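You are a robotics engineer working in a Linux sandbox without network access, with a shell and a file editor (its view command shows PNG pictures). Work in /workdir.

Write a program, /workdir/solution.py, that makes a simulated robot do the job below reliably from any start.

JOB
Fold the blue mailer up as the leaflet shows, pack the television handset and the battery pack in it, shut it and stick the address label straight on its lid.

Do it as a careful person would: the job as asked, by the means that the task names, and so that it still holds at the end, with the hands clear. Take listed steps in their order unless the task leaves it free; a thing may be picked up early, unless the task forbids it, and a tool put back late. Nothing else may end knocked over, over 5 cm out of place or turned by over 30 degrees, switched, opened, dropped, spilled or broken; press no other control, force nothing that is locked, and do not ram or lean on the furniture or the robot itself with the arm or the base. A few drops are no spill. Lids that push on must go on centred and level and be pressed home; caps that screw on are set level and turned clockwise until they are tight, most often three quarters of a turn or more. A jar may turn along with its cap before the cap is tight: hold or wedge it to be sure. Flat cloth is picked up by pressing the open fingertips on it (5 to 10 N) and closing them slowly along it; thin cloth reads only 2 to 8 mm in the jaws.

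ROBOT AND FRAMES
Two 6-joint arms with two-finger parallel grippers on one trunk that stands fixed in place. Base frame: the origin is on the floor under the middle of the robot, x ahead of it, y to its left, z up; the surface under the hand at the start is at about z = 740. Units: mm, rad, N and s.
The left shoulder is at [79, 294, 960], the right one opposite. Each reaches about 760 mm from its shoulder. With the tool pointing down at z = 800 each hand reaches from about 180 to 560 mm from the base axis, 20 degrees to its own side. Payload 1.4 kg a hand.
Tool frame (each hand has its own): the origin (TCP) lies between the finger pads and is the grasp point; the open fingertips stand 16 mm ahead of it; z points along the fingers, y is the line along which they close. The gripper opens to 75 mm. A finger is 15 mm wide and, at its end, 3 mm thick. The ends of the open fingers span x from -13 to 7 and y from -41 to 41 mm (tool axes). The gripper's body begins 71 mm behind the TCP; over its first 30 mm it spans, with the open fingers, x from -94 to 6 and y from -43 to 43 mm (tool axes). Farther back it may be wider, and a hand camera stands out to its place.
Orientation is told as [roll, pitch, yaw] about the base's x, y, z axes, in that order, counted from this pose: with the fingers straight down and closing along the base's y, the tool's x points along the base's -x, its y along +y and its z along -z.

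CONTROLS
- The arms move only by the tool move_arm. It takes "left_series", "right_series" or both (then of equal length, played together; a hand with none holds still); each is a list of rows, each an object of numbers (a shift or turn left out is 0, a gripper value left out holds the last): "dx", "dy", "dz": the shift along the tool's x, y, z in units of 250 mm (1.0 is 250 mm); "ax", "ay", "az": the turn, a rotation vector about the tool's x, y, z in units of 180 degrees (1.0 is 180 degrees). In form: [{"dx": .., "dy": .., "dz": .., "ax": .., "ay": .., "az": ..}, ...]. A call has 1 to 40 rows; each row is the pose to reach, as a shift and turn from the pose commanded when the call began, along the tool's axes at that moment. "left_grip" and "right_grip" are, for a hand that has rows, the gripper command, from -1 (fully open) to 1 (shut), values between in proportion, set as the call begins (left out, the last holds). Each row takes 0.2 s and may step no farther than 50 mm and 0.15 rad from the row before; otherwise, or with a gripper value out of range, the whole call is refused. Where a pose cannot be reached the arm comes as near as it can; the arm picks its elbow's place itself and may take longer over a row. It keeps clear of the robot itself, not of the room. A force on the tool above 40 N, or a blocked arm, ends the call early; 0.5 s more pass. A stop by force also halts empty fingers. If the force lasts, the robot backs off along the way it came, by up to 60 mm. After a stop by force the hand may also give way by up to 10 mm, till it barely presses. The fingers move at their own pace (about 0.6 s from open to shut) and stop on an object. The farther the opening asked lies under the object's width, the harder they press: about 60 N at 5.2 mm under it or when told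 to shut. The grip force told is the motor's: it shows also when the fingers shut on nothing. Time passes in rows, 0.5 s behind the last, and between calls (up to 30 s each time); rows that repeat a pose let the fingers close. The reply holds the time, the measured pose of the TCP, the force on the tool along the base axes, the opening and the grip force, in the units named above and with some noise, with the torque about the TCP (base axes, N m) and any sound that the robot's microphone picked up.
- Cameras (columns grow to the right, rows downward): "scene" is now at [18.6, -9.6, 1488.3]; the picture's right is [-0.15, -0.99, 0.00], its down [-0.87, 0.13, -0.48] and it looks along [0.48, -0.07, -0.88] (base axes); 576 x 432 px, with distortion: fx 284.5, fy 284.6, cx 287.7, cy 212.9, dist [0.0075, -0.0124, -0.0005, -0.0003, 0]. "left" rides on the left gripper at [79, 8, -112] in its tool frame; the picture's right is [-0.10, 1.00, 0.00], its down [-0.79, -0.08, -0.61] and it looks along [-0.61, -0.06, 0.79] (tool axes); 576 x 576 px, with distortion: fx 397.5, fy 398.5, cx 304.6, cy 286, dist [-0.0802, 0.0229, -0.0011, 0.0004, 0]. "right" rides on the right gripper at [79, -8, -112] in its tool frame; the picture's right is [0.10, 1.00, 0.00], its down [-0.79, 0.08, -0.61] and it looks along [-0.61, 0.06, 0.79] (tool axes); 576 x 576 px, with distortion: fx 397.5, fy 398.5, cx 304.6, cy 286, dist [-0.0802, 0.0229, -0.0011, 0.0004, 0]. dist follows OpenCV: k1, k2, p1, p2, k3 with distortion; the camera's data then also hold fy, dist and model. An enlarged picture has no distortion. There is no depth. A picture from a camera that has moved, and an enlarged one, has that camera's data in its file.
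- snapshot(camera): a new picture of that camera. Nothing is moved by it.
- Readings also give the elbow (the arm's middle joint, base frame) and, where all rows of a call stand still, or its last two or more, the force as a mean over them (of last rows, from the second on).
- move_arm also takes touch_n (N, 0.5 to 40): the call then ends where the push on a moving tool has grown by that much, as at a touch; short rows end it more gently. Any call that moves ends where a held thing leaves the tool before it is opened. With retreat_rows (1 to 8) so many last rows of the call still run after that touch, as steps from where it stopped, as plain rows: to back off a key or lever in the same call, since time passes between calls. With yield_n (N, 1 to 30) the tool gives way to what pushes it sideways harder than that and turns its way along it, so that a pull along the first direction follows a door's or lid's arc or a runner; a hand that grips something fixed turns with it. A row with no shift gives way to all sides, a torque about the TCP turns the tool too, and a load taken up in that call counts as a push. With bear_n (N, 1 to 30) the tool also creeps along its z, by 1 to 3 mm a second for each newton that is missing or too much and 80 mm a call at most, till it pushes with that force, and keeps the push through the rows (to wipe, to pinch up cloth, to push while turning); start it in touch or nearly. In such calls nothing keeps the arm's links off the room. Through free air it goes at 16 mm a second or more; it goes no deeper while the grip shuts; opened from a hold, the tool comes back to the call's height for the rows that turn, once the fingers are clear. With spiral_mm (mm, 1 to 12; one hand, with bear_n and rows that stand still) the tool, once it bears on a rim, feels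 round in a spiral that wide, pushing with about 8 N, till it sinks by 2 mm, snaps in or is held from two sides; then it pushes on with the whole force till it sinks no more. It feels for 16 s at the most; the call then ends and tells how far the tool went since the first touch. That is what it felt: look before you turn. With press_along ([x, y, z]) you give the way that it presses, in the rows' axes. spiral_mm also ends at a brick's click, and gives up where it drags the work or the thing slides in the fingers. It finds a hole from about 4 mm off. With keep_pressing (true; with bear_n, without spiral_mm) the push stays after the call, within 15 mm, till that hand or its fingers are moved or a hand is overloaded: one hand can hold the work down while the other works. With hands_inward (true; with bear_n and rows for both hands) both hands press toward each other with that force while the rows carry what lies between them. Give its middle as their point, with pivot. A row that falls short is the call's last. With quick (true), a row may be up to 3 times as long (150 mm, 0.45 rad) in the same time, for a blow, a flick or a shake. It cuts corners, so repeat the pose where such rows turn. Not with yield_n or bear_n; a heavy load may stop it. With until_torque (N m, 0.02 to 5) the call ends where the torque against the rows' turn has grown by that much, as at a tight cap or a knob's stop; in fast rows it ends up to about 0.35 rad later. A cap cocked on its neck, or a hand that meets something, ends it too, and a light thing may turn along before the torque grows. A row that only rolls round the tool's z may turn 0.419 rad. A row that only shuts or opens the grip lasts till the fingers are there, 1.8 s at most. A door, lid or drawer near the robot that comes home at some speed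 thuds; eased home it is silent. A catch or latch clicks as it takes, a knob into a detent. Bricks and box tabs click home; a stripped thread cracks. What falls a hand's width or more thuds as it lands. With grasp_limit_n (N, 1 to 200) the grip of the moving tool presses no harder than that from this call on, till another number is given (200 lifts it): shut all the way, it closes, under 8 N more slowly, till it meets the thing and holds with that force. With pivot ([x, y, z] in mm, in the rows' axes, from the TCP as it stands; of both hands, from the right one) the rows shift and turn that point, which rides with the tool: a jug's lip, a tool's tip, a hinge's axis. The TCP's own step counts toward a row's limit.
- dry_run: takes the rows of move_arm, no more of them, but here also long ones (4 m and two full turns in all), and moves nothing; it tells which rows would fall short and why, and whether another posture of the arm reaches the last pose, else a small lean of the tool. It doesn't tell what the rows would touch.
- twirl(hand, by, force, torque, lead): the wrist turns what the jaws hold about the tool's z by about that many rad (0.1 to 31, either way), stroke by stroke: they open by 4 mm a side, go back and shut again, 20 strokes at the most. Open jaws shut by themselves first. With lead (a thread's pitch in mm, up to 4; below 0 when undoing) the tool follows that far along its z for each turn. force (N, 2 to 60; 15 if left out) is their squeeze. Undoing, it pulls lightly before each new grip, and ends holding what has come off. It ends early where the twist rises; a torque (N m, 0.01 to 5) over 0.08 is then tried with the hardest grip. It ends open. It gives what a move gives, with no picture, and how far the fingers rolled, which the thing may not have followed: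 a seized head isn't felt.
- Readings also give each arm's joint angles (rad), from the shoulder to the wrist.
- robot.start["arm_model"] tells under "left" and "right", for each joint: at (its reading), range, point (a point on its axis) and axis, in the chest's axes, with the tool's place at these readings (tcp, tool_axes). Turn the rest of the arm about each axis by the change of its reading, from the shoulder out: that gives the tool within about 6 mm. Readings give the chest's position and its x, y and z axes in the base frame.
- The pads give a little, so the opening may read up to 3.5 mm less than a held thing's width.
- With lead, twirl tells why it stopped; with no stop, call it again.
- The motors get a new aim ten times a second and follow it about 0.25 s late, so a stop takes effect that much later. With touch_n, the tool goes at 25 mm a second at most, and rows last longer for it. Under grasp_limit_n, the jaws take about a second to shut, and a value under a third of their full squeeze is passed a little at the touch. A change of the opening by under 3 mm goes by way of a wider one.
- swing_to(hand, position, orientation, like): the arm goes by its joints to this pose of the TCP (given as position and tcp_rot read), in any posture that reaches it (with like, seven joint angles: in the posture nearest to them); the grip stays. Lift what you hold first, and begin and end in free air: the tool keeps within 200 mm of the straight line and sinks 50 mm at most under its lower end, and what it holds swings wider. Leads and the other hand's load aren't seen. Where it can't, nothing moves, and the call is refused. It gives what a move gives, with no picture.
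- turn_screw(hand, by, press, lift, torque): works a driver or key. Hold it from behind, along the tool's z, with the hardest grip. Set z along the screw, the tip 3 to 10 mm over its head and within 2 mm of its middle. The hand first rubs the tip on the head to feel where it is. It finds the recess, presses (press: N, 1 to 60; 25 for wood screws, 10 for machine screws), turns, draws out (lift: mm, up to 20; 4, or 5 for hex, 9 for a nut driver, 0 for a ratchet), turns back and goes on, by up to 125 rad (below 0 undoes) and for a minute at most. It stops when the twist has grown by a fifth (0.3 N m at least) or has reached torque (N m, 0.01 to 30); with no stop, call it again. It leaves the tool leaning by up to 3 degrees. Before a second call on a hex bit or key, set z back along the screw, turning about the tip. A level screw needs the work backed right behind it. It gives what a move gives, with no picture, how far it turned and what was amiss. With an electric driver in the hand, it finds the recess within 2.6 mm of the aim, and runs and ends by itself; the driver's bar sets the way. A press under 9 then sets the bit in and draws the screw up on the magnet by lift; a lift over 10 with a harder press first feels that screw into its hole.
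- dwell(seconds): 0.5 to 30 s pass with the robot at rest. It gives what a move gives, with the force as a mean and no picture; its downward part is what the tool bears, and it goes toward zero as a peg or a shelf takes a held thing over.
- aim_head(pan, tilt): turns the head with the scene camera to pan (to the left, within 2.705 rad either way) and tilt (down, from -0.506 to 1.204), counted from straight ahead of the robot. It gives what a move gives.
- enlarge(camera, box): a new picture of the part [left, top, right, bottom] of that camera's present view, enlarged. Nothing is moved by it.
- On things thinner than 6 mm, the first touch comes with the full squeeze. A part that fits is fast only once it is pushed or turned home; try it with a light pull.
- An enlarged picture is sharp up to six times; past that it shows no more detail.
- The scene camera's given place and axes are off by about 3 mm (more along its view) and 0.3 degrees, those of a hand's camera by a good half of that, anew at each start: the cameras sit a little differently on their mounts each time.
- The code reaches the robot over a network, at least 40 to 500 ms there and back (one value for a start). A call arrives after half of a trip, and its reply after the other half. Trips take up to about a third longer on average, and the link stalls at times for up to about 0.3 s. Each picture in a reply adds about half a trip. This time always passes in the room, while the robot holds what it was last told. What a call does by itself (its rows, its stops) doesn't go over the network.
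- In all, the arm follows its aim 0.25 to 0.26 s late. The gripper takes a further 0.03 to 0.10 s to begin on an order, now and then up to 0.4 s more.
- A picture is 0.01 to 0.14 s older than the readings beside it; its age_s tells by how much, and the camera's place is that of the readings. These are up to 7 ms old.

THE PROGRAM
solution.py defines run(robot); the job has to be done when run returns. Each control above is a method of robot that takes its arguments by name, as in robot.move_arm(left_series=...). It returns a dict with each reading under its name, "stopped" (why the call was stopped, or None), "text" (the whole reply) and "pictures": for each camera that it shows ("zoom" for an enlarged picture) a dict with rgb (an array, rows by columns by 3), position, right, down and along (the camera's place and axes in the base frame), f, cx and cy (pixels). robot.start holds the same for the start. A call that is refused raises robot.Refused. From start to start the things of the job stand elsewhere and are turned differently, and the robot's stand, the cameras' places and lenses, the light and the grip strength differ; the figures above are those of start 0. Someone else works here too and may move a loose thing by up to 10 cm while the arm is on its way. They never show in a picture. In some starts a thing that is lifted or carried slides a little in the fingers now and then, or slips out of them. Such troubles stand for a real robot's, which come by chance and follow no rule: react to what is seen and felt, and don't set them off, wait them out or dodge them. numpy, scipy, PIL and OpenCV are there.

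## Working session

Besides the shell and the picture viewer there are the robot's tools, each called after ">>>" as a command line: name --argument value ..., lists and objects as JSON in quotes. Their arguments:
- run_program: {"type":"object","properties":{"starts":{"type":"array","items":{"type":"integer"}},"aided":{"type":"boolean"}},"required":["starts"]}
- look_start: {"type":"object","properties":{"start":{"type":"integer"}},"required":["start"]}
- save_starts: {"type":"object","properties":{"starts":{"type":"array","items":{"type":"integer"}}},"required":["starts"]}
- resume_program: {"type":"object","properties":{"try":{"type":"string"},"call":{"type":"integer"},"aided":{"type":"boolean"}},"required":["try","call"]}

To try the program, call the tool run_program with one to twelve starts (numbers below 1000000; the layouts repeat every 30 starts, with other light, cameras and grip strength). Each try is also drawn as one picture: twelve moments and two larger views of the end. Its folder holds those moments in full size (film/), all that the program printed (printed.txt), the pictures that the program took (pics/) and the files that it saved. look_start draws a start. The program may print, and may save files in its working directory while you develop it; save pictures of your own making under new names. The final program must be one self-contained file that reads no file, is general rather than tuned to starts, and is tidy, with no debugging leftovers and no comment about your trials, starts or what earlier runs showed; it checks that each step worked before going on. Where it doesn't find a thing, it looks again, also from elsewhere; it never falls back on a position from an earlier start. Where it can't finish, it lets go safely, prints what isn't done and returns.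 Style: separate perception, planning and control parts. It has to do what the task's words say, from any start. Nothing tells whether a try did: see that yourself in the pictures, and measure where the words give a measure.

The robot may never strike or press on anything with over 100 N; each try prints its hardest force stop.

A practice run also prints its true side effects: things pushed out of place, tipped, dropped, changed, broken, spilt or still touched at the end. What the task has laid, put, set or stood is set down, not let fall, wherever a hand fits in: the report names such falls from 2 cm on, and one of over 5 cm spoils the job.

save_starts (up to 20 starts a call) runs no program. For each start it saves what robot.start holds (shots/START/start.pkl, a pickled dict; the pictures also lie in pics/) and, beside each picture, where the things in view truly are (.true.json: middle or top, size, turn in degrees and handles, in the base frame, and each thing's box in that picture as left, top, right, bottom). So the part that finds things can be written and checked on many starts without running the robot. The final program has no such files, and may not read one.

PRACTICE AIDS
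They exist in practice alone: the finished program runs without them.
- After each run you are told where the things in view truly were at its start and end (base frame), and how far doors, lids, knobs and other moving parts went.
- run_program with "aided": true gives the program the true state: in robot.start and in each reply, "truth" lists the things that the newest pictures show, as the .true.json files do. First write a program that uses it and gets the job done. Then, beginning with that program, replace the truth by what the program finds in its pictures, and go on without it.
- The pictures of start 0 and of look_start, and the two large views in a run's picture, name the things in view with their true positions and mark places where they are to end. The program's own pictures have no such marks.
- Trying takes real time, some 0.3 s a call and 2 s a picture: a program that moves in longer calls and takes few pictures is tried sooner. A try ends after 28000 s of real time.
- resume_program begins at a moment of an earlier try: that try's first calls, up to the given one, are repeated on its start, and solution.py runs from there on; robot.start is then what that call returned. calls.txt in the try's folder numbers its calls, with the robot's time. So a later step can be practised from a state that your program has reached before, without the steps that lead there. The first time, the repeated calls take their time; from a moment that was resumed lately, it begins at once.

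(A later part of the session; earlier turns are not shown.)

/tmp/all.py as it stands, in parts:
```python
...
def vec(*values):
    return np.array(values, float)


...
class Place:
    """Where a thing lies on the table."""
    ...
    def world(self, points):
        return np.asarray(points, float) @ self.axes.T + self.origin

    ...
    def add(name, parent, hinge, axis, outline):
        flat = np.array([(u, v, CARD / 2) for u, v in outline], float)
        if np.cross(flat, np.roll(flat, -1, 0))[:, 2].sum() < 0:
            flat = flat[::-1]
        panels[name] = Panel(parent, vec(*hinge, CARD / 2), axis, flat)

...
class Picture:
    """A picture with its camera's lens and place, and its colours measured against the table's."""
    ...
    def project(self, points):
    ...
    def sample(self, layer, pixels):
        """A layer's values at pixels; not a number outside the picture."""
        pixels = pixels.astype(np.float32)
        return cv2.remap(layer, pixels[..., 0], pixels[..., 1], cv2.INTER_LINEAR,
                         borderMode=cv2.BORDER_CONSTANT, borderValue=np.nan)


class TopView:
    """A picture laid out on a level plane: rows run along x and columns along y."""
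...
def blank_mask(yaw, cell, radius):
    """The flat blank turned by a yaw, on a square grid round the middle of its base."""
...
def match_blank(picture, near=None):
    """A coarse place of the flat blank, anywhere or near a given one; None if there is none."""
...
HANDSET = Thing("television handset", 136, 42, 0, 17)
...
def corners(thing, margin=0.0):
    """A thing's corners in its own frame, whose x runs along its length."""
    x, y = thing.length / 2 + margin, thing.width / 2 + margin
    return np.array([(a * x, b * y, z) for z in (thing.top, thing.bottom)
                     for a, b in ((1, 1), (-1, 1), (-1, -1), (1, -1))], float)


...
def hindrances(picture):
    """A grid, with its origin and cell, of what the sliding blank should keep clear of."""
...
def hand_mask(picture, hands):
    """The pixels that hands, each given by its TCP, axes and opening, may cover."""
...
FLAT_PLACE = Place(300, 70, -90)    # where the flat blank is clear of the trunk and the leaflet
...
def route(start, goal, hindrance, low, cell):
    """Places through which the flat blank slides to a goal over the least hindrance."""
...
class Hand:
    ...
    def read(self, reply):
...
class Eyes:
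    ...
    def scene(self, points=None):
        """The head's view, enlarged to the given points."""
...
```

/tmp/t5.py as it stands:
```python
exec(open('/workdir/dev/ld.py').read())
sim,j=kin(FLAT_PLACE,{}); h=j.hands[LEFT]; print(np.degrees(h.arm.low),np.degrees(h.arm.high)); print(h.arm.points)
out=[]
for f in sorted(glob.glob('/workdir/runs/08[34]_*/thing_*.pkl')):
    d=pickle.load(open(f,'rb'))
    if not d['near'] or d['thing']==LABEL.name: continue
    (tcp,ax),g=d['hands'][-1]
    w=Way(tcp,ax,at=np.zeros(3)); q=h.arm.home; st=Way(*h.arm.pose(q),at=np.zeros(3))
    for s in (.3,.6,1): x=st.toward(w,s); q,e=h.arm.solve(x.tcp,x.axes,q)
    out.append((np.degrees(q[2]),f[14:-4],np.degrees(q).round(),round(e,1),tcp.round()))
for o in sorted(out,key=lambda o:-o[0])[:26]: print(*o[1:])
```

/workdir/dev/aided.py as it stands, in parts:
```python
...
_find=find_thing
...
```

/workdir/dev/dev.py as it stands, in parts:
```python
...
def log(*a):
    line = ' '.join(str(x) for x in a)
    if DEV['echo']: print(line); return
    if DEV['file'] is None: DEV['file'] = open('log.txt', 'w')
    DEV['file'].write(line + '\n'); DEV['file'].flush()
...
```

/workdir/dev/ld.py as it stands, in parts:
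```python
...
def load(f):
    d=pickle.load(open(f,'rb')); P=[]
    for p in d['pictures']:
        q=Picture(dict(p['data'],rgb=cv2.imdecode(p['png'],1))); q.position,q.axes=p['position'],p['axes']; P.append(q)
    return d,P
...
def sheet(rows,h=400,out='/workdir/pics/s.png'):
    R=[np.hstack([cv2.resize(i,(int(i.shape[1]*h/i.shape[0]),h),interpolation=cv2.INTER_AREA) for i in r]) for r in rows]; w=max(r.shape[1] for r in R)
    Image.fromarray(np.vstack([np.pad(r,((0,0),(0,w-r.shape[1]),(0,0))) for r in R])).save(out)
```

```bash
cd /workdir && sed -i 's/key=lambda o:-o\[0\])\[:26\]/key=lambda o:o[0])[:34]/' /tmp/t5.py && python3 /tmp/t5.py | tail -34; python3 - <<'EOF'
import glob,re
for f in sorted(glob.glob('/workdir/runs/08[34]_*/log.txt')):
    for l in open(f):
        if 'found' in l and 'near' not in l and 'addr' not in l: print(f[14:26],l.strip()[6:60])
EOF
```

```text
084_start0/thing_0459 [  8.  79.  18.  55. 101.  22.] 0.0 [662. 228. 811.]
084_start0/thing_0387 [  8.  81.  18.  57. 101.  22.] 0.0 [647. 230. 786.]
084_start0/thing_0411 [  8.  79.  21.  56. 101.  22.] 0.0 [648. 230. 790.]
084_start5/thing_0023 [15. 79. 21. 80. 90. 60.] 0.0 [543. 133. 787.]
084_start0/thing_0435 [  8.  79.  22.  56. 101.  22.] 0.0 [646. 231. 788.]
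084_start5/thing_0033 [12. 64. 33. 84. 90. 58.] 0.0 [519. 160. 864.]
084_start5/thing_0039 [ 19.  70.  34.  69. 103.  64.] 0.0 [562. 125. 807.]
084_start8/thing_0023 [10. 68. 38. 63. 99. 41.] 0.0 [583. 209. 806.]
084_start5/thing_0021 [12. 60. 38. 82. 90. 58.] 0.0 [517. 161. 875.]
084_start0/thing_0409 [  8.  58.  44.  52. 101.  21.] 0.0 [623. 237. 880.]
083_start2/thing_0023 [ 3. 65. 44. 57. 94. 16.] 0.0 [587. 275. 801.]
084_start2/thing_0023 [ 3. 65. 44. 57. 94. 16.] 0.0 [589. 276. 805.]
084_start0/thing_0385 [  8.  57.  45.  52. 101.  21.] 0.0 [620. 237. 876.]
084_start5/thing_0037 [ 18.  56.  45.  72. 102.  62.] 0.0 [538. 143. 874.]
084_start0/thing_0457 [  8.  57.  45.  52. 101.  21.] 0.0 [621. 238. 877.]
084_start0/thing_0433 [  8.  56.  45.  52. 101.  21.] 0.0 [620. 237. 882.]
083_start18/thing_0032 [  0.  65.  47.  40.  81. -17.] 0.0 [641. 285. 801.]
084_start5/thing_0035 [16. 63. 50. 67. 90. 61.] 0.0 [515. 133. 798.]
084_start5/thing_0025 [16. 52. 53. 74. 90. 60.] 0.0 [494. 140. 874.]
084_start8/thing_0021 [ 8. 51. 54. 64. 99. 39.] 0.0 [546. 229. 878.]
083_start2/thing_0021 [ 2. 50. 55. 61. 94. 15.] 0.0 [551. 282. 878.]
084_start2/thing_0021 [ 2. 50. 56. 60. 94. 16.] 0.0 [550. 282. 878.]
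083_start18/thing_0030 [ -0.  51.  57.  45.  81. -18.] 0.0 [606. 291. 873.]
084_start11/thing_0032 [26. 58. 60. 62. 90. 18.] 0.0 [458.  91. 799.]
084_start6/thing_0351 [ -13.   57.   61.   66.   79. -111.] 0.0 [530. 415. 797.]
084_start11/thing_0030 [25. 45. 66. 69. 90. 16.] 0.0 [431. 114. 874.]
084_start6/thing_0349 [ -11.   43.   69.   71.   79. -109.] 0.0 [498. 395. 873.]
083_start4/thing_0032 [25. 49. 77. 54. 90. 28.] 0.0 [429. 108. 800.]
084_start4/thing_0032 [25. 48. 78. 54. 90. 28.] 0.0 [428. 108. 800.]
084_start5/thing_0048 [18. 48. 78. 54. 90. 14.] 0.0 [441. 162. 797.]
084_start4/thing_0030 [23. 37. 80. 63. 90. 27.] 0.0 [409. 132. 873.]
083_start4/thing_0030 [23. 37. 80. 63. 90. 27.] 0.0 [407. 132. 872.]
084_start8/thing_0415 [-13.  43.  87.  51.  78. -95.] 0.0 [475. 402. 799.]
084_start8/thing_0343 [  -9.   43.   87.   53.   78. -102.] 0.0 [480. 375. 800.]
083_start11/ television handset  [-7.2 -7.  -0.5]
083_start11/ battery pack  [-6.  -7.  -0.8]
083_start11/ television handset  [-25.   -9.8  -1.5]
083_start11/ battery pack  [-6.  -7.  -0.8]
083_start11/ television handset  [-25.5  -9.8  -1.8]
083_start11/ battery pack  [-6.  -7.  -0.8]
083_start11/ television handset  [-25.2  -9.8  -1.8]
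083_start11/ battery pack  [-6.  -7.  -0.8]
083_start11/ television handset  None
083_start11/ television handset  None
083_start11/ television handset  None
083_start11/ television handset  None
083_start11/ television handset  None
083_start11/ television handset  [-25.5 -10.   -1.5]
083_start11/ battery pack  [-6.  -7.  -0.8]
083_start17/ television handset  [12.5 -5.  -3. ]
083_start17/ battery pack  [12.  -4.5  0.8]
083_start18/ television handset  [-2.5 -1.2  0.8]
083_start18/ battery pack  [-1.   1.2  0.5]
083_start2/l television handset  [ 3.8 -5.8 -0.5]
083_start2/l battery pack  [ 4.  -3.8 -0.5]
083_start4/l television handset  [-6.2 -3.   0. ]
083_start4/l battery pack  [-5. -3.  0.]
083_start7/l television handset  [ 2. -2. -1.]
083_start7/l battery pack  [ 4.  -0.5 -0.2]
084_start0/l television handset  (array([402.8, 303.5, 207. ]), arr
084_start0/l battery pack  (array([654.8, 234.2, 106. ]), array([ 5
084_start0/l television handset  (array([325. , 369.8, 180.5]), arr
084_start0/l television handset  (array([324.8, 369.8, 180. ]), arr
084_start0/l television handset  (array([325.8, 369.8, 180. ]), arr
084_start0/l television handset  (array([325.8, 369.8, 180. ]), arr
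084_start0/l television handset  (array([326. , 370.5, 181. ]), arr
084_start0/l battery pack  (array([656. , 232.2, 106. ]), array([-2
084_start0/l battery pack  (array([656. , 232.2, 106. ]), array([-2
084_start0/l battery pack  (array([655.8, 232.8, 105.5]), array([-2
084_start0/l battery pack  (array([655.8, 232.5, 106. ]), array([-2
084_start1/l television handset  (array([289.5, 230. , 151. ]), arr
084_start1/l battery pack  (array([424.2, 252.8, 174.8]), array([-5
084_start11/ television handset  (array([300. , 170. , 194.5]), arr
084_start11/ battery pack  (array([450.2,  92.2, 171.5]), array([-6
084_start11/ television handset  (array([334. , 373.8, 182. ]), arr
084_start11/ battery pack  (array([473. , 374.5, 183.5]), array([-0
084_start11/ battery pack  (array([466.5, 387.2, 189.5]), array([-0
084_start11/ battery pack  (array([463.2, 395. , 195.2]), array([-0
084_start11/ battery pack  (array([464. , 398.5, 191.5]), array([-0
084_start11/ battery pack  (array([460.5, 406. , 196.5]), array([-0
084_start17/ television handset  (array([405. , 493.5, 133.2]), arr
084_start17/ battery pack  (array([396.2, 356.8, 267.5]), array([11
084_start2/l television handset  (array([394. , 411.5, 239. ]), arr
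084_start2/l battery pack  (array([585. , 276.5, 194. ]), array([ 4
084_start2/l television handset  (array([394. , 411.5, 238.5]), arr
084_start2/l battery pack  (array([470. , 370.5, 180. ]), array([-0
084_start2/l tback the robot refused: it found no way there; nothin
084_start2/l tback the robot refused: it found no way there; nothin
084_start3/l television handset  (array([323. , 279.5, 253.5]), arr
084_start3/l battery pack  (array([423.2, 213.5, 130.8]), array([-3
084_start3/l television handset  (array([333. , 375. , 180.8]), arr
084_start3/l battery pack  (array([478. , 374.2, 180.2]), array([-2
084_start3/l battery pack  (array([476.8, 383.5, 182.2]), array([-2
084_start3/l battery pack  (array([476.8, 389.8, 194.5]), array([-2
084_start3/l battery pack  (array([475.5, 398. , 193.8]), array([-2
084_start3/l battery pack  (array([413.5, 377.5, 194. ]), array([-1
084_start4/l television handset  (array([246. , 120. , 124.8]), arr
084_start4/l battery pack  (array([426.8, 106.5, 184.5]), array([-4
084_start4/l television handset  (array([336.2, 373. , 181. ]), arr
084_start4/l battery pack  (array([474.5, 374.2, 182.5]), array([ 1
084_start4/l battery pack  (array([471. , 386.5, 188. ]), array([ 1
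084_start4/l battery pack  (array([466.2, 399. , 193. ]), array([ 0
084_start4/l battery pack  (array([463.5, 407.2, 196. ]), array([ 1
084_start4/l battery pack  (array([462.5, 414.2, 194.2]), array([ 0
084_start5/l television handset  (array([546. , 142.8, 225.5]), arr
084_start5/l battery pack  (array([435.8, 168.5, 265.5]), array([ 1
084_start5/l television handset  (array([546.2, 143.5, 225.5]), arr
084_start5/l battery pack  (array([435.8, 168.5, 265.5]), array([ 1
084_start6/l television handset  (array([343.8, 362.2, 106.2]), arr
084_start6/l battery pack  (array([526.5, 406.2, 173.5]), array([-1
084_start6/l television handset  (array([336.2, 369. , 180.5]), arr
084_start6/l television handset  (array([362. , 304. , 149.5]), arr
084_start6/l battery pack  (array([527. , 404.2, 173. ]), array([-0
084_start8/l television handset  (array([326.5, 458. , 165.5]), arr
084_start8/l battery pack  (array([576., 219., 212.]), array([  0.,
084_start8/l television handset  (array([337.2, 452.8, 164.2]), arr
084_start8/l battery pack  (array([476. , 371.2, 177.5]), array([-2
084_start8/l battery pack  (array([471. , 377.8, 193.5]), array([-2
084_start8/l battery pack  (array([471.2, 383.2, 186.5]), array([-1
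084_start8/l battery pack  (array([468.2, 388. , 191. ]), array([-2
084_start8/l battery pack  (array([468.5, 394.2, 187.8]), array([-1
```

```bash
cd /workdir && cat > /tmp/t6.py <<'EOF'
exec(open('/workdir/dev/ld.py').read())
np.set_printoptions(precision=2)
def mask(p,poly):
    m=np.zeros(p.light.shape,np.uint8); cv2.fillConvexPoly(m,cv2.convexHull(p.project(poly).astype(np.int32)),1); return m>0
seen=set()
for f in sorted(glob.glob('/workdir/runs/08[34]_*/thing_*.pkl')):
    d=pickle.load(open(f,'rb')); key=(f[14:26],bool(d['near']),round(d['hands'][-1][0][0][2]/70))
    if d['thing']!=HANDSET.name or key in seen: continue
    d,P=load(f); p=P[0]; near=d['near'] and Place(**d['near']); got=_find(p,HANDSET,near)
    if not got: continue
    seen.add(key)
    inn=mask(p,got.world(corners(HANDSET,-2)[:4])); body=inn&(p.light<np.percentile(p.light[inn],55))
    ring=mask(p,got.world(corners(HANDSET,16)))&~mask(p,got.world(corners(HANDSET,3)))&(hand_mask(p,[(*a,g) for a,g in d['hands'].values()])==0)
    sh=ring&(p.light<np.percentile(p.light[ring],20))
    q=lambda L,m:np.percentile(L[m],(10,50,90))
    print(f[14:26],'N' if near else 'F','body g',q(p.green,body),'b',q(p.blue,body),'l',q(p.light,body),'| shadow g',q(p.green,sh),'b',q(p.blue,sh),'l',q(p.light,sh))
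EOF
python3 /tmp/t6.py
```

```text
083_start11/ F body g [-0.19 -0.18 -0.1 ] b [0.01 0.06 0.08] l [0.41 0.65 0.69] | shadow g [-0.04 -0.02 -0.  ] b [0.01 0.02 0.03] l [0.82 0.88 0.91]
083_start11/ N body g [-0.17 -0.16 -0.07] b [-0.01  0.05  0.07] l [0.3  0.65 0.74] | shadow g [-0.02  0.01  0.02] b [-0.01 -0.    0.01] l [0.58 0.78 0.82]
083_start17/ F body g [-0.17 -0.13 -0.09] b [-0.16 -0.01  0.06] l [0.26 0.31 0.46] | shadow g [-0.02 -0.    0.02] b [-0.02  0.03  0.05] l [0.6  0.68 0.71]
083_start18/ F body g [-0.2  -0.17 -0.14] b [-0.02  0.05  0.1 ] l [0.47 0.51 0.55] | shadow g [-0.02 -0.01  0.01] b [0.   0.02 0.03] l [0.68 0.8  0.83]
083_start18/ N body g [-0.17 -0.15 -0.12] b [-0.02  0.03  0.06] l [0.3  0.51 0.64] | shadow g [-0.03 -0.01  0.01] b [-0.01  0.01  0.03] l [0.59 0.65 0.7 ]
083_start18/ N body g [-0.15 -0.12 -0.04] b [-0.15 -0.04  0.02] l [0.24 0.33 0.43] | shadow g [-0.03 -0.01  0.01] b [-0.02 -0.    0.03] l [0.6  0.67 0.71]
083_start2/t F body g [-0.18 -0.16 -0.12] b [-0.09  0.02  0.06] l [0.39 0.48 0.51] | shadow g [-0.02  0.    0.02] b [-0.04 -0.01  0.02] l [0.52 0.67 0.72]
083_start4/t F body g [-0.19 -0.17 -0.14] b [-0.03  0.05  0.09] l [0.35 0.61 0.75] | shadow g [-0.19 -0.15 -0.01] b [0.01 0.03 0.97] l [0.43 0.68 0.76]
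083_start4/t N body g [-0.15 -0.13 -0.04] b [-0.1   0.04  0.07] l [0.23 0.49 0.61] | shadow g [0.02 0.03 0.05] b [-0.08 -0.03  0.  ] l [0.4  0.55 0.62]
083_start4/t N body g [-0.15 -0.12 -0.04] b [-0.19 -0.01  0.04] l [0.18 0.3  0.39] | shadow g [-0.02  0.01  0.03] b [-0.01  0.01  0.03] l [0.51 0.55 0.57]
083_start7/t F body g [-0.2  -0.17 -0.11] b [-0.03  0.05  0.08] l [0.49 0.53 0.6 ] | shadow g [-0.03 -0.01  0.01] b [0.01 0.03 0.04] l [0.71 0.82 0.87]
083_start7/t N body g [-0.18 -0.16 -0.1 ] b [-0.03  0.04  0.07] l [0.32 0.55 0.68] | shadow g [-0.03 -0.    0.02] b [-0.03 -0.01  0.01] l [0.6  0.68 0.72]
083_start7/t N body g [-0.16 -0.12  0.06] b [-0.19 -0.07  0.02] l [0.18 0.26 0.35] | shadow g [-0.03  0.02  0.06] b [-0.13 -0.07  0.04] l [0.37 0.48 0.52]
084_start0/t F body g [-0.18 -0.16 -0.06] b [-0.04  0.06  0.08] l [0.42 0.55 0.59] | shadow g [-0.02 -0.    0.01] b [0.01 0.03 0.04] l [0.75 0.83 0.87]
084_start0/t N body g [-0.19 -0.17 -0.12] b [-0.04  0.07  0.09] l [0.39 0.63 0.69] | shadow g [-0.01  0.    0.02] b [-0.02  0.01  0.03] l [0.49 0.78 0.87]
084_start0/t N body g [-0.18 -0.16 -0.11] b [-0.05  0.03  0.08] l [0.36 0.45 0.64] | shadow g [-0.    0.01  0.02] b [-0.03 -0.01  0.02] l [0.59 0.74 0.8 ]
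084_start1/t F body g [-0.19 -0.17 -0.11] b [-0.01  0.06  0.09] l [0.47 0.57 0.65] | shadow g [-0.02 -0.01  0.  ] b [0.01 0.03 0.04] l [0.62 0.8  0.85]
084_start1/t N body g [-0.17 -0.15 -0.04] b [-0.07  0.04  0.07] l [0.23 0.47 0.65] | shadow g [-0.01  0.02  0.03] b [-0.03 -0.02  0.  ] l [0.5  0.55 0.58]
084_start1/t N body g [-0.16 -0.13  0.04] b [-0.15 -0.02  0.03] l [0.18 0.28 0.33] | shadow g [-0.01  0.03  0.05] b [-0.09 -0.06  0.02] l [0.4  0.46 0.48]
084_start11/ F body g [-0.19 -0.18 -0.11] b [0.01 0.06 0.08] l [0.41 0.65 0.69] | shadow g [-0.04 -0.02 -0.01] b [0.01 0.02 0.03] l [0.83 0.88 0.91]
084_start11/ N body g [-0.17 -0.16 -0.07] b [-0.02  0.04  0.07] l [0.29 0.66 0.75] | shadow g [-0.02  0.    0.02] b [-0.01 -0.    0.01] l [0.58 0.78 0.82]
084_start11/ N body g [-0.16 -0.13 -0.02] b [-0.14  0.02  0.06] l [0.23 0.34 0.42] | shadow g [0.02 0.04 0.05] b [-0.05 -0.03 -0.02] l [0.45 0.55 0.6 ]
084_start17/ F body g [-0.17 -0.13 -0.1 ] b [-0.17 -0.01  0.06] l [0.26 0.32 0.46] | shadow g [-0.02 -0.    0.02] b [-0.03  0.03  0.05] l [0.56 0.66 0.7 ]
084_start2/t F body g [-0.19 -0.16 -0.11] b [-0.08  0.02  0.06] l [0.39 0.48 0.51] | shadow g [-0.02  0.    0.02] b [-0.05 -0.02  0.02] l [0.49 0.65 0.72]
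084_start2/t N body g [-0.18 -0.16 -0.12] b [-0.08  0.04  0.07] l [0.39 0.52 0.58] | shadow g [-0.03 -0.    0.02] b [-0.04 -0.01  0.03] l [0.46 0.69 0.75]
084_start2/t N body g [-0.19 -0.16 -0.12] b [-0.1   0.02  0.08] l [0.37 0.49 0.59] | shadow g [-0.03 -0.    0.02] b [-0.04 -0.02  0.03] l [0.56 0.73 0.79]
084_start3/t F body g [-0.19 -0.17 -0.13] b [0.01 0.06 0.08] l [0.45 0.54 0.62] | shadow g [-0.03 -0.02 -0.  ] b [0.01 0.02 0.03] l [0.62 0.83 0.88]
084_start3/t N body g [-0.19 -0.18 -0.15] b [0.03 0.07 0.09] l [0.46 0.58 0.7 ] | shadow g [-0.03 -0.02 -0.  ] b [0.01 0.03 0.04] l [0.58 0.78 0.9 ]
084_start3/t N body g [-0.19 -0.17 -0.13] b [-0.02  0.06  0.09] l [0.36 0.52 0.68] | shadow g [-0.02 -0.    0.04] b [-0.15  0.01  0.04] l [0.51 0.69 0.9 ]
084_start4/t F body g [-0.19 -0.17 -0.14] b [-0.03  0.05  0.09] l [0.37 0.61 0.75] | shadow g [-0.19 -0.16 -0.02] b [0.02 0.04 0.97] l [0.43 0.68 0.76]
084_start4/t N body g [-0.15 -0.13 -0.05] b [-0.09  0.04  0.07] l [0.24 0.49 0.61] | shadow g [0.02 0.03 0.05] b [-0.08 -0.02  0.  ] l [0.4  0.56 0.62]
084_start4/t N body g [-0.15 -0.12 -0.04] b [-0.2  -0.01  0.04] l [0.19 0.3  0.39] | shadow g [-0.02  0.01  0.03] b [-0.02  0.01  0.03] l [0.51 0.55 0.57]
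084_start5/t F body g [-0.21 -0.19 -0.14] b [-0.    0.06  0.08] l [0.5  0.65 0.74] | shadow g [-0.16 -0.04 -0.02] b [0.01 0.03 0.67] l [0.69 0.86 0.96]
084_start5/t N body g [-0.2  -0.19 -0.14] b [0.02 0.09 0.12] l [0.54 0.75 0.9 ] | shadow g [-0.17 -0.05 -0.03] b [0.03 0.05 0.77] l [0.67 0.92 1.06]
084_start5/t N body g [-0.18 -0.16 -0.02] b [-0.02  0.04  0.1 ] l [0.42 0.49 0.69] | shadow g [-0.16 -0.    0.02] b [-0.04  0.    0.83] l [0.56 0.78 0.86]
084_start5/t N body g [-0.21 -0.19 -0.16] b [0.01 0.09 0.11] l [0.62 0.77 0.94] | shadow g [-0.15 -0.03 -0.01] b [-0.01  0.02  0.31] l [0.39 0.64 0.85]
084_start6/t F body g [-0.18 -0.16 -0.13] b [0.02 0.06 0.08] l [0.37 0.47 0.52] | shadow g [-0.01  0.    0.02] b [0.01 0.02 0.03] l [0.68 0.8  0.83]
084_start6/t N body g [-0.16 -0.14 -0.06] b [0.   0.03 0.05] l [0.28 0.5  0.62] | shadow g [-0.01  0.01  0.03] b [-0.01  0.    0.02] l [0.62 0.67 0.71]
084_start6/t N body g [-0.14 -0.1  -0.  ] b [-0.18 -0.05  0.  ] l [0.2  0.3  0.38] | shadow g [-0.01  0.01  0.03] b [-0.04 -0.01  0.01] l [0.58 0.66 0.7 ]
084_start8/t F body g [-0.19 -0.16 -0.11] b [-0.01  0.05  0.08] l [0.46 0.47 0.54] | shadow g [-0.02  0.    0.02] b [0.01 0.04 0.05] l [0.64 0.7  0.74]
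084_start8/t N body g [-0.18 -0.16 -0.12] b [-0.05  0.03  0.07] l [0.4  0.42 0.56] | shadow g [-0.02  0.    0.02] b [-0.02  0.01  0.04] l [0.57 0.63 0.67]
084_start8/t N body g [-0.18 -0.15 -0.1 ] b [-0.12  0.03  0.07] l [0.29 0.44 0.47] | shadow g [-0.01  0.03  0.06] b [-0.18 -0.06  0.03] l [0.35 0.55 0.66]
```

```bash
cd /workdir && grep -n "inside" -B1 -A2 runs/084_start2/log.txt | cut -c1-160 | head -60; ls runs/084_start2/look_03[4-9]* runs/084_start3/look_0[34]*
```

```text
170-## (402,71,-92) 1.00 Ri=186!179(t80) Li=186!179(t80) Rfe=96!89
171:   inside [np.float64(0.09), np.float64(0.0)]
172-    television handset [-4. 16. 12.] -178 0
173-=== checkpoint 366 at call 366
--
180-## (402,71,-92) 1.00 Ri=186!179(t80) Li=186!179(t80) Rfe=96!89
181:   inside [np.float64(0.07), np.float64(0.89)]
182-    television handset [-4. 16. 12.] -178 0
183-    battery pack [ -2. -24.  20.] -178 27
--
188-!!! mended Lbe
189:   inside [np.float64(0.05), np.float64(1.05)]
190---- fold the tuck flap (call 390)
191-## (404,71,-122) 1.00 T=69
192:   inside [np.float64(0.1), np.float64(1.06)]
193-=== checkpoint 402 at call 402
194---- slide the tray to turn the right wing (call 402)
--
196-## (400,52,-92) 1.00 Rfe=95 Lfe=101!90 Rbe=94
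197:   inside [np.float64(0.3), np.float64(0.91)]
198---- turn the right wing (call 406)
199-   NEAR {'arms': (3, 11, '4[-118,-8,-197]>5[-44,-3,-216]')}
--
201-## (400,54,-91) 0.99 Rw=61 Lfe=101!90
202:   inside [np.float64(0.32), np.float64(0.88)]
203-=== checkpoint 418 at call 418
204---- slide the tray to crease the right wing (call 418)
--
206-## (401,69,-121) 1.00 Rfe=91 Lfe=88 Rbe=100
207:   inside [np.float64(0.12), np.float64(1.06)]
208---- crease the right wing (call 422)
209-[423] flatten_wing<work_through t=917 |r[182  98 110] P[-6.8  1.7  4.6] g54
--
214-## (402,70,-122) 0.99 Rw=78!92
215:   inside [np.float64(0.06), np.float64(1.06)]
216-=== checkpoint 431 at call 431
217---- crease the right wing (call 431)
--
223-## (402,70,-123) 1.00 Rw=98 Rfe=98 Rbe=98!89
224:   inside [np.float64(0.04), np.float64(1.05)]
225-=== checkpoint 440 at call 440
226---- slide the tray to turn the left wing (call 440)
--
228-## (390,18,-93) 1.00 Ri=186!179(t80) Li=188!179(t79) Rbe=93 Lbe=100!89
229:   inside [np.float64(0.25), np.float64(0.89)]
230---- slide the tray to turn the left wing (call 447)
231-[451] slide_tray<bring_tray t=972 |r[141   7  36] P[ 0.4  0.4 -1.8] g9 box(387,-25,-87,t0) Rfe=90 Rbe=90 Ri=100 Lfe=89
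232-## (395,-27,-87) 1.00 Ro=97!90 Rw=102 Rfe=99!90 Lfe=95 Lbe=95
233:   inside [np.float64(0.4), np.float64(0.89)]
234---- turn the left wing (call 454)
235-## (396,-31,-87) 1.00 Ro=100!90 Lw=60 Rfe=101!90
236:   inside [np.float64(0.34), np.float64(0.85)]
237-=== checkpoint 466 at call 466
238---- slide the tray to crease the left wing (call 466)
--
240-## (398,-52,-58) 1.00 Ro=100!90 Li=169 Rfe=92 Lfe=83 Lbe=83
241:   inside [np.float64(0.17), np.float64(1.02)]
242---- crease the left wing (call 470)
243-[471] flatten_wing<work_through t=1009 |l[-180  102  111] P[1.6 0.6 1.4] g54
--
runs/084_start2/look_0348.pkl
runs/084_start2/look_0365.pkl
runs/084_start2/look_0382.pkl
runs/084_start2/look_0390.pkl
runs/084_start3/look_0310.pkl
runs/084_start3/look_0330.pkl
runs/084_start3/look_0346.pkl
runs/084_start3/look_0378.pkl
runs/084_start3/look_0388.pkl
runs/084_start3/look_0405.pkl
runs/084_start3/look_0423.pkl
runs/084_start3/look_0441.pkl
runs/084_start3/look_0459.pkl
runs/084_start3/look_0481.pkl
runs/084_start3/look_0499.pkl
```

```bash
cd /workdir && cat > /tmp/t7.py <<'EOF'
exec(open('/workdir/dev/ld.py').read())
import sys
rows=[]
for a in sys.argv[1:]:
    d,P=load('/workdir/runs/'+a.replace(':','/look_')+'.pkl'); pl=Place(**d['got'][0])
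    r=[]
    for p in P:
        px=p.project(pl.world(np.array([(a,b,c) for a in(-115,115) for b in(-70,70) for c in (0,70)]))); lo=px.min(0).clip(0).astype(int); hi=px.max(0).astype(int)
        r.append(np.clip(p.rgb,0,255).astype(np.uint8)[lo[1]:hi[1],lo[0]:hi[0]])
    rows.append(r)
sheet(rows,250)
EOF
python3 /tmp/t7.py 084_start2:0365 084_start2:0382 084_start3:0405 084_start8:$(ls runs/084_start8/look_03[3-4]* | head -1 | sed 's/.*look_//;s/.pkl//')
```

```text
(no output)
```

View /workdir/pics/s.png

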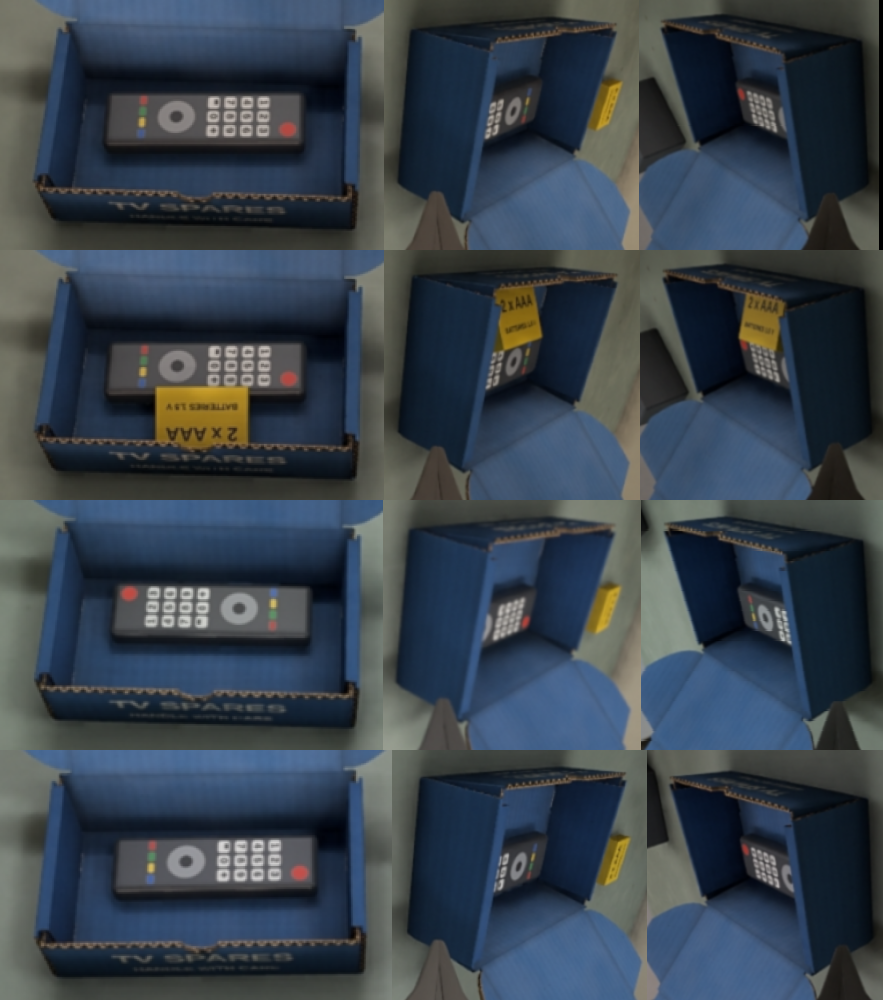

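```bash
cd /workdir && grep -n "slide<square_up\|setback\|bias" runs/084_start17/log.txt | awk '{print}' | cut -c1-150 | sed -n 1,75p; sed -n 88,135p src/b_perception.py
```

```text
9:[35] slide<square_up t=50 |r[-48  59   0] P[ 1.3 -4.4 -9.2] g0 |l[218  60   3] P[  3.1   4.2 -10.4] g0 box(407,-19,149,t0)
10:[36] slide<square_up t=52 |r[-47  55  -1] P[ 1.  -4.1 -9.2] g0 |l[220  63   3] P[  2.9   4.5 -11.6] g0 box(407,-16,150,t0)
11:[44] slide<square_up t=70 |r[-43  27   0] P[-4.  -3.2 -9.9] g0 |l[ 114 -138    5] P[  3.8   4.3 -11.4] g0 box(414,44,166,t0)
12:[45] slide<square_up t=71 |r[-49  18  -1] P[-3.1 -3.1 -9.7] g0 |l[ 127 -127    4] P[  4.4   4.  -10.2] g0 box(414,45,170,t0)
13:[46] slide<square_up t=73 |r[-47  17  -1] P[-2.5 -3.6 -9.9] g0 |l[ 130 -127    4] P[ 4.7  3.4 -9.1] g0
14:[47] slide<square_up t=74 |r[-47  16   0] P[-2.  -3.8 -9.8] g0 |l[ 133 -126    4] P[ 4.9  2.7 -8.8] g0 box(414,45,171,t0)
16:[55] slide<square_up t=92 |r[-22 120   0] P[ -3.6  -3.8 -10.4] g0 |l[101 -75   5] P[  4.8   0.1 -11.4] g0 box(401,49,-168,t0)
17:[56] slide<square_up t=93 |r[-30 111   0] P[-3.1 -3.8 -9.9] g0 |l[129 -68   5] P[ 2.4 -2.6 -9.8] g0 box(402,52,-166,t0)
18:[57] slide<square_up t=95 |l[127 -83   3] P[ 0.5 -2.8 -8.3] g0 box(403,53,-166,t0)
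19:[58] slide<square_up t=96 |r[-33 113   0] P[-3.2 -2.9 -9. ] g0 |l[125 -85   2] P[-1.3 -3.3 -7.2] g0
20:[59] slide<square_up t=97 |l[122 -87   3] P[-2.7 -3.5 -6. ] g0
22:[67] slide<square_up t=116 |r[ 62 108   0] P[ -1.8  -1.9 -10.3] g0 |l[  56 -123    0] P[ 7.6 -1.1 -6.8] g0 box(412,49,-165,t0)
23:[68] slide<square_up t=118 |r[ 66 109   2] P[ -2.3  -3.5 -11.8] g0 |l[  97 -127    1] P[ 6.7 -1.5 -9.6] g0
25:!!! setback stopped in row 3 (left hand): the force on the tool passed its limit at 40 N (the readings are from after the stop); the commanded pose
30:[79] slide<square_up t=143 |r[ 84 108   0] P[ 3.9 -1.8 -9.2] g0 |l[  77 -133   -1] P[ 7.7 -2.3 -6.4] g0 box(419,41,-164,t0)
31:[80] slide<square_up t=144 |r[ 90 101   0] P[ 3.2 -2.5 -9.9] g0 |l[ 113 -141   -1] P[ 7.5 -2.1 -6.5] g0 box(413,44,-165,t0)
32:[81] slide<square_up t=145 |r[ 88 101   0] P[ 2.3 -2.9 -9.7] g0 |l[ 119 -145   -1] P[ 6.6 -2.6 -5.7] g0
33:[82] slide<square_up t=147 |l[ 117 -144    0] P[ 5.4 -2.9 -8.2] g0
34:[83] slide<square_up t=148 |r[ 87 101  -1] P[ 0.6 -3.2 -8.7] g0
35:[91] slide<square_up t=167 |r[ 73 114   0] P[-1.6 -2.4 -9.5] g0 |l[  69 -128    0] P[ 7.7 -1.3 -6.3] g0 box(416,31,-162,t0)
36:[92] slide<square_up t=168 |r[ 70 107   0] P[ -2.1  -3.2 -10.5] g0 |l[ 109 -135    0] P[ 6.6 -1.6 -7.7] g0 box(418,38,-162,t0)
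37:[93] slide<square_up t=170 |r[ 69 104   0] P[ -2.3  -3.3 -10.2] g0 box(419,40,-162,t0)
38:[94] slide<square_up t=171 |l[ 108 -136    1] P[ 4.1 -3.  -7.8] g0
39:[95] slide<square_up t=172 |r[ 67 103  -1] P[-2.4 -3.2 -9.7] g0 box(420,42,-162,t0)
40:[103] slide<square_up t=191 |r[89 83  0] P[-2.5 -3.9 -8.5] g0 |l[  72 -150   -1] P[ 7.5 -2.7 -6.6] g0 box(416,52,-162,t0)
41:[104] slide<square_up t=193 |r[86 76  0] P[-2.3 -4.3 -9.5] g0 |l[ 118 -163   -1] P[ 6.6 -2.4 -7.7] g0 box(419,60,-162,t0)
42:[105] slide<square_up t=194 |l[ 116 -162    1] P[ 5.2 -2.4 -9.7] g0
43:[106] slide<square_up t=196
44:[107] slide<square_up t=197 |l[ 114 -162    1] P[ 3.2 -3.5 -8.5] g0
45:[115] slide<square_up t=215 |r[ 68 101   0] P[-4.9  1.3 -8.8] g0 |l[  24 -122    0] P[ 8.1 -1.3 -7.5] g0 box(423,60,-161,t0)
46:[116] slide<square_up t=216 |l[  72 -127    0] P[ 7.4 -1.7 -6.8] g0
47:[117] slide<square_up t=217
48:[118] slide<square_up t=219 |r[ 68 100   0] P[ -5.3   0.2 -10. ] g0 |l[  72 -126    1] P[ 4.6 -3.2 -7.5] g0
49:[119] slide<square_up t=220
50:[127] slide<square_up t=240 |r[76 66  1] P[ 3.7 -1.8 -8.8] g0 |l[  75 -178    0] P[ 6.6 -2.3 -7.9] g0 box(433,84,-158,t0)
51:[128] slide<square_up t=241 |r[80 64  0] P[  2.9  -2.7 -10.5] g0 |l[ 105 -186    0] P[ 6.5 -1.9 -9.2] g0 box(430,84,-159,t0)
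52:[129] slide<square_up t=243 |r[79 64  0] P[  2.4  -2.9 -10.6] g0 |l[ 107 -188   -1] P[ 6.1 -2.2 -7.3] g0
53:[130] slide<square_up t=244 |l[ 108 -188    0] P[ 5.3 -2.3 -8.7] g0
54:[131] slide<square_up t=245 |r[78 63 -1] P[  1.   -3.3 -10.4] g0
56:[139] slide<square_up t=264 |r[121  90   0] P[-1.6  3.6 -7.5] g0 |l[  76 -133    0] P[ 7.7 -0.1 -7.5] g0 box(417,76,-159,t0)
57:[140] slide<square_up t=266 |l[ 120 -134   -1] P[ 7.1 -0.8 -7.6] g0
58:[141] slide<square_up t=267 |l[ 121 -133    0] P[ 5.6 -1.6 -7.4] g0
59:[142] slide<square_up t=268 |r[120  89   0] P[-2.   2.8 -9.3] g0 |l[ 119 -134    1] P[ 4.5 -2.4 -7.9] g0
60:[143] slide<square_up t=270
61:[151] slide<square_up t=289 |r[109 132   0] P[-2.3 -4.3 -8.9] g0 |l[  77 -110    0] P[ 6.5 -3.8 -7.5] g0 box(383,48,-146,t0)
62:[152] slide<square_up t=290 |r[108 125   0] P[-1.8 -4.6 -9.4] g0 |l[ 109 -123   -1] P[ 6.8 -3.4 -7.7] g0 box(384,55,-146,t0)
63:[160] slide<square_up t=309 |r[76 81  0] P[-4.7 -0.3 -9.5] g0 |l[  -1 -176    3] P[  4.8  -2.9 -10.8] g0 box(341,68,-119,t0)
64:[161] slide<square_up t=310 |r[68 80  1] P[-3.6 -0.2 -8.9] g0 |l[  11 -183    3] P[  4.7  -2.5 -11.3] g0 box(338,72,-115,t0)
65:[162] slide<square_up t=311 |l[   9 -181    4] P[  4.7  -2.2 -12.7] g0
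66:[163] slide<square_up t=313 |r[68 80  1] P[-1.6 -0.3 -7.4] g0
67:[164] slide<square_up t=314
68:[172] slide<square_up t=332 |r[125  39   1] P[-2.9  3.2 -8.7] g0 |l[ -94 -113    3] P[  3.3  -4.8 -11.4] g0 box(315,73,-102,t0)
69:[173] slide<square_up t=333 |r[123  40   1] P[-2.7  2.7 -9.1] g0 |l[ -87 -125    2] P[  3.4  -4.8 -11.1] g0 box(310,72,-99,t0)
70:[181] slide<square_up t=350 |l[-132  -38    3] P[  1.8  -5.7 -11.2] g0 box(307,72,-98,t0)
71:[182] slide<square_up t=351 |l[-128  -52    3] P[  2.1  -5.9 -11.3] g0 box(305,72,-97,t0)
72:[190] slide<square_up t=368 |l[-136  -26    3] P[  1.7  -5.7 -12.1] g0 box(304,72,-97,t0)
73:[191] slide<square_up t=369 |r[133  10   1] P[-0.4  1.3 -8.7] g0 |l[-131  -43    3] P[  1.8  -5.7 -11.9] g0 box(300,71,-95,t0)
74:[199] slide<square_up t=385 |l[-139  -15    3] P[  1.4  -5.6 -12.2] g0
75:[200] slide<square_up t=387 |r[133   5   1] P[-0.3  1.7 -7.8] g0 |l[-135  -29    3] P[  1.6  -5.7 -12.3] g0 box(297,70,-94,t0)
78:bias [14.1 -5.8 -1.9]
128:!!! setback stopped in row 5 (right hand): the arm was blocked; the commanded pose is now the measured one
158:!!! setback stopped in row 22 (right hand): the force on the tool passed its limit at 40 N (the readings are from after the stop); the commanded p
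def match_blank(picture, near=None):
    """A coarse place of the flat blank, anywhere or near a given one; None if there is none."""
    cell, radius = 5.0, 62
    view = TopView(picture, CARD, cell)
    evidence = np.pad(view.card.astype(np.float32) - view.table, radius)
    allowed = np.ones(view.card.shape, bool)
    yaws = np.arange(-180, 180, 3.0)
    if near:
        allowed = np.linalg.norm(view.points - near.origin, axis=-1) < 70
        yaws = near.yaw + np.arange(-12, 13, 3.0)
    best, place = 0.0, None
    for yaw in yaws:
        mask = blank_mask(yaw, cell, radius).astype(np.float32)
        template = 3 * mask - 2 * cv2.dilate(mask, np.ones((7, 7)))
        score = cv2.matchTemplate(evidence, template, cv2.TM_CCORR) * allowed / mask.sum()
        if score.max() > best:
            best, place = score.max(), Place(*view.points.reshape(-1, 3)[score.argmax(), :2], yaw)
    return place if best > (0.15 if near else 0.6) else None


def _rim():
    """Points along the flat blank's outer edge, and the directions away from the card."""
    mask = cv2.morphologyEx(blank_mask(0, 1.0, 300), cv2.MORPH_CLOSE, np.ones((7, 7)))
    points, normals = [], []
    for panel in PANELS.values():
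        for a, b in zip(panel.outline, np.roll(panel.outline, -1, 0)):
            count = int(np.linalg.norm(b - a) / 6)
            normal = np.cross(unit(b - a), UP)
            for point in (a + (b - a) * (i + 0.5) / count for i in range(count)):
                u, v = (point + 5 * normal)[:2].round().astype(int) + 300
                at_tab = abs(point[0]) > 224 and 15 < abs(point[1]) < 41
                at_notch = abs(point[0]) < 12 and point[1] < 0
                if not (mask[u, v] or at_tab or at_notch):
                    points.append(point)
                    normals.append(normal)
    return np.array(points), np.array(normals)


RIM_POINTS, RIM_NORMALS = _rim()


def find_rim(picture, place, reach):
    """Where the picture steps from card to table, across the rim and within `reach` px of it."""
    points = place.world(RIM_POINTS)
    pixels = picture.project(points)
    normals = unit(picture.project(place.world(RIM_POINTS + RIM_NORMALS)) - pixels + 1e-9)
    steps = np.arange(-reach - 4, reach + 4.1, 0.5)
    lines = pixels[:, None] + steps[:, None] * normals[:, None]
```

```bash
cd /workdir && ls runs/084_start17/pics | head -40 | tr '\n' ' '; cat runs/084_start17/pics/*scene.json | head -c 600; python3 - <<'EOF'
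import json,glob
for s in range(20):
    T=json.load(open(glob.glob(f'/workdir/shots/{s}/pics/*scene.true.json')[0]))
    T=T if isinstance(T,list) else T.get('things',T)
    o=[]
    for t in T:
        if t['name'] in('blue mailer',) or 'leaf' in t['name']: o.append((t['name'][:8],t.get('centre'),t.get('yaw'),t.get('size')))
    print(s,o)
EOF
```

```text
000_left.json 000_left.png 000_right.json 000_right.png 000_scene.json 000_scene.png 003_scene.json 003_scene.png 004_zoom.json 004_zoom.png 006_right.json 006_right.png 007_left.json 007_left.png 010_right.json 010_right.png 011_left.json 011_left.png 013_right.json 013_right.png 014_left.json 014_left.png 017_zoom.json 017_zoom.png 019_zoom.json 019_zoom.png 021_zoom.json 021_zoom.png 024_left.json 024_left.png 026_left.json 026_left.png 035_scene.json 035_scene.png 036_zoom.json 036_zoom.png 037_scene.json 037_scene.png 047_scene.json 047_scene.png {"position": [20.2, 5.6, 1489.3], "right": [0.0851, -0.9964, 0.0], "down": [-0.8647, -0.0738, -0.4968], "along": [0.495, 0.0423, -0.8678], "f": 245.7, "cx": 287.7, "cy": 212.9, "fy": 245.8, "dist": [0.0075, -0.0124, -0.0005, -0.0003, 0], "model": "radial", "age_s": 0.083}{"position": [19.1, 0.0, 1488.0], "right": [0.0002, -1.0, 0.0], "down": [-0.8771, -0.0001, -0.4803], "along": [0.4803, 0.0001, -0.8771], "f": 245.7, "cx": 287.7, "cy": 212.9, "fy": 245.8, "dist": [0.0075, -0.0124, -0.0005, -0.0003, 0], "model": "radial", "age_s": 0.096}{"position": [19.2, 0.0, 1488.0], "right": [0.0002, -1.0, 0 [('blue mai', [384.0, -11.0, 741.0], -67.0, [196.0, 108.0, 3.0])]
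1 [('blue mai', [341.0, -84.0, 741.0], -100.0, [196.0, 108.0, 3.0])]
2 [('blue mai', [455.0, -18.0, 741.0], -78.0, [196.0, 108.0, 3.0])]
3 [('blue mai', [293.0, -43.0, 741.0], -99.0, [196.0, 108.0, 3.0])]
4 [('blue mai', [416.0, -128.0, 742.0], 134.0, [196.0, 108.0, 3.0])]
5 [('blue mai', [468.0, -110.0, 741.0], -124.0, [196.0, 108.0, 3.0])]
6 [('blue mai', [367.0, 11.0, 741.0], -106.0, [196.0, 108.0, 3.0])]
7 [('blue mai', [387.0, -64.0, 741.0], -100.0, [196.0, 108.0, 3.0])]
8 [('blue mai', [360.0, 8.0, 741.0], -119.0, [196.0, 108.0, 3.0])]
9 [('blue mai', [277.0, -177.0, 741.0], -111.0, [196.0, 108.0, 3.0])]
10 [('blue mai', [383.0, -67.0, 741.0], -113.0, [196.0, 108.0, 3.0])]
11 [('blue mai', [263.0, -158.0, 741.0], -75.0, [196.0, 108.0, 3.0])]
12 [('blue mai', [344.0, 1.0, 741.0], -120.0, [196.0, 108.0, 3.0])]
13 [('blue mai', [435.0, 5.0, 741.0], -38.0, [196.0, 108.0, 3.0])]
14 [('blue mai', [372.0, -99.0, 741.0], -68.0, [196.0, 108.0, 3.0])]
15 [('blue mai', [424.0, -19.0, 741.0], -68.0, [196.0, 108.0, 3.0])]
16 [('blue mai', [440.0, -68.0, 741.0], -9.0, [196.0, 108.0, 3.0])]
17 [('blue mai', [448.0, -77.0, 741.0], 113.0, [196.0, 108.0, 3.0])]
18 [('blue mai', [432.0, -78.0, 741.0], 38.0, [196.0, 108.0, 3.0])]
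19 [('blue mai', [344.0, -33.0, 741.0], -100.0, [196.0, 108.0, 3.0])]
```

```bash
cd /workdir && cat > /tmp/r1.py <<'EOF'
exec(open('/workdir/dev/ld.py').read())
import json,sys
def pic(f):
    d=json.load(open(f.replace('.png','.json'))); d['rgb']=np.array(Image.open(f).convert('RGB')); return Picture(d)
ims=[]
for f in sys.argv[1:]:
    p=pic(f); pl=match_blank(p); H=hindrances(p); t0=time.time(); path=route(pl,FLAT_PLACE,*H); print(f,pl,round(time.time()-t0,1),[(round(q.x),round(q.y),round(q.yaw)) for q in path])
    v=TopView(p,0,1.25); im=np.nan_to_num(p.sample(p.rgb,p.project(v.points))).astype(np.uint8)
    h=cv2.resize(np.uint8(H[0]>0),None,fx=8,fy=8,interpolation=cv2.INTER_NEAREST)>0; im[h[:im.shape[0],:im.shape[1]],0]=255
    for q in path[::2]:
        m=blank_mask(q.yaw,1.25,250); c=cv2.findContours(cv2.morphologyEx(m,cv2.MORPH_CLOSE,np.ones((7,7))),cv2.RETR_EXTERNAL,cv2.CHAIN_APPROX_SIMPLE)[0][0]
        cv2.polylines(im,[c-250+np.round((vec(q.y,q.x)-v.low[::-1])/1.25).astype(int)],True,(255,255,0),1)
    ims.append(im[::-1,::-1][:,130:-130].copy())
sheet([ims[i:i+2] for i in range(0,len(ims),2)],520)
EOF
ls runs/084_start17/pics/*scene.png | tr '\n' ' ' | sed 's#runs/084_start17/pics/##g'; ls runs/084_start4/pics/*scene.png | tr '\n' ' ' | sed 's#runs/084_start4/pics/##g'; ls -d runs/*start1[368]
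```

```text
000_scene.png 003_scene.png 035_scene.png 037_scene.png 047_scene.png 049_scene.png 061_scene.png 063_scene.png 076_scene.png 078_scene.png 091_scene.png 093_scene.png 105_scene.png 107_scene.png 119_scene.png 121_scene.png 133_scene.png 135_scene.png 146_scene.png 148_scene.png 159_scene.png 161_scene.png 172_scene.png 174_scene.png 182_scene.png 184_scene.png 195_scene.png 197_scene.png 205_scene.png 207_scene.png 214_scene.png 216_scene.png 223_scene.png 225_scene.png 232_scene.png 235_scene.png 000_scene.png 003_scene.png 048_scene.png 050_scene.png 064_scene.png 066_scene.png 075_scene.png 077_scene.png 090_scene.png 092_scene.png 101_scene.png 103_scene.png 113_scene.png 115_scene.png 122_scene.png 125_scene.png runs/021_start16
runs/021_start18
runs/081_start13
runs/081_start18
runs/082_start13
runs/082_start18
runs/083_start18
```

```bash
cd /workdir && python3 /tmp/r1.py runs/084_start17/pics/0{37,49,63,78}_scene.png
```

```text
runs/084_start17/pics/037_scene.png Place(x=np.float64(455.0), y=np.float64(-75.0), yaw=np.float64(114.0)) 0.0 [(455, -75, 114), (430, -60, 130), (410, -40, 140), (400, -20, 150), (400, 0, 160), (400, 10, 180), (400, 10, 200), (380, 20, 220), (360, 20, 230), (340, 30, 240), (320, 50, 250), (300, 70, 270)]
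runs/084_start17/pics/049_scene.png Place(x=np.float64(415.0), y=np.float64(-15.0), yaw=np.float64(150.0)) 0.0 [(415, -15, 150), (400, 0, 160), (400, 20, 180), (400, 40, 200), (380, 60, 220), (360, 70, 230), (340, 70, 250), (320, 70, 260), (300, 70, 270)]
runs/084_start17/pics/063_scene.png Place(x=np.float64(420.0), y=np.float64(50.0), yaw=np.float64(171.0)) 0.0 [(420, 50, 171), (400, 50, 170), (400, 50, 190), (390, 60, 210), (370, 80, 230), (350, 90, 240), (330, 100, 250), (310, 80, 260), (300, 70, 270)]
runs/084_start17/pics/078_scene.png Place(x=np.float64(405.0), y=np.float64(55.0), yaw=np.float64(-165.0)) 0.0 [(405, 55, -165), (400, 30, -170), (400, 10, -160), (380, 20, -140), (360, 30, -130), (340, 50, -110), (320, 60, -100), (300, 70, -90)]
```

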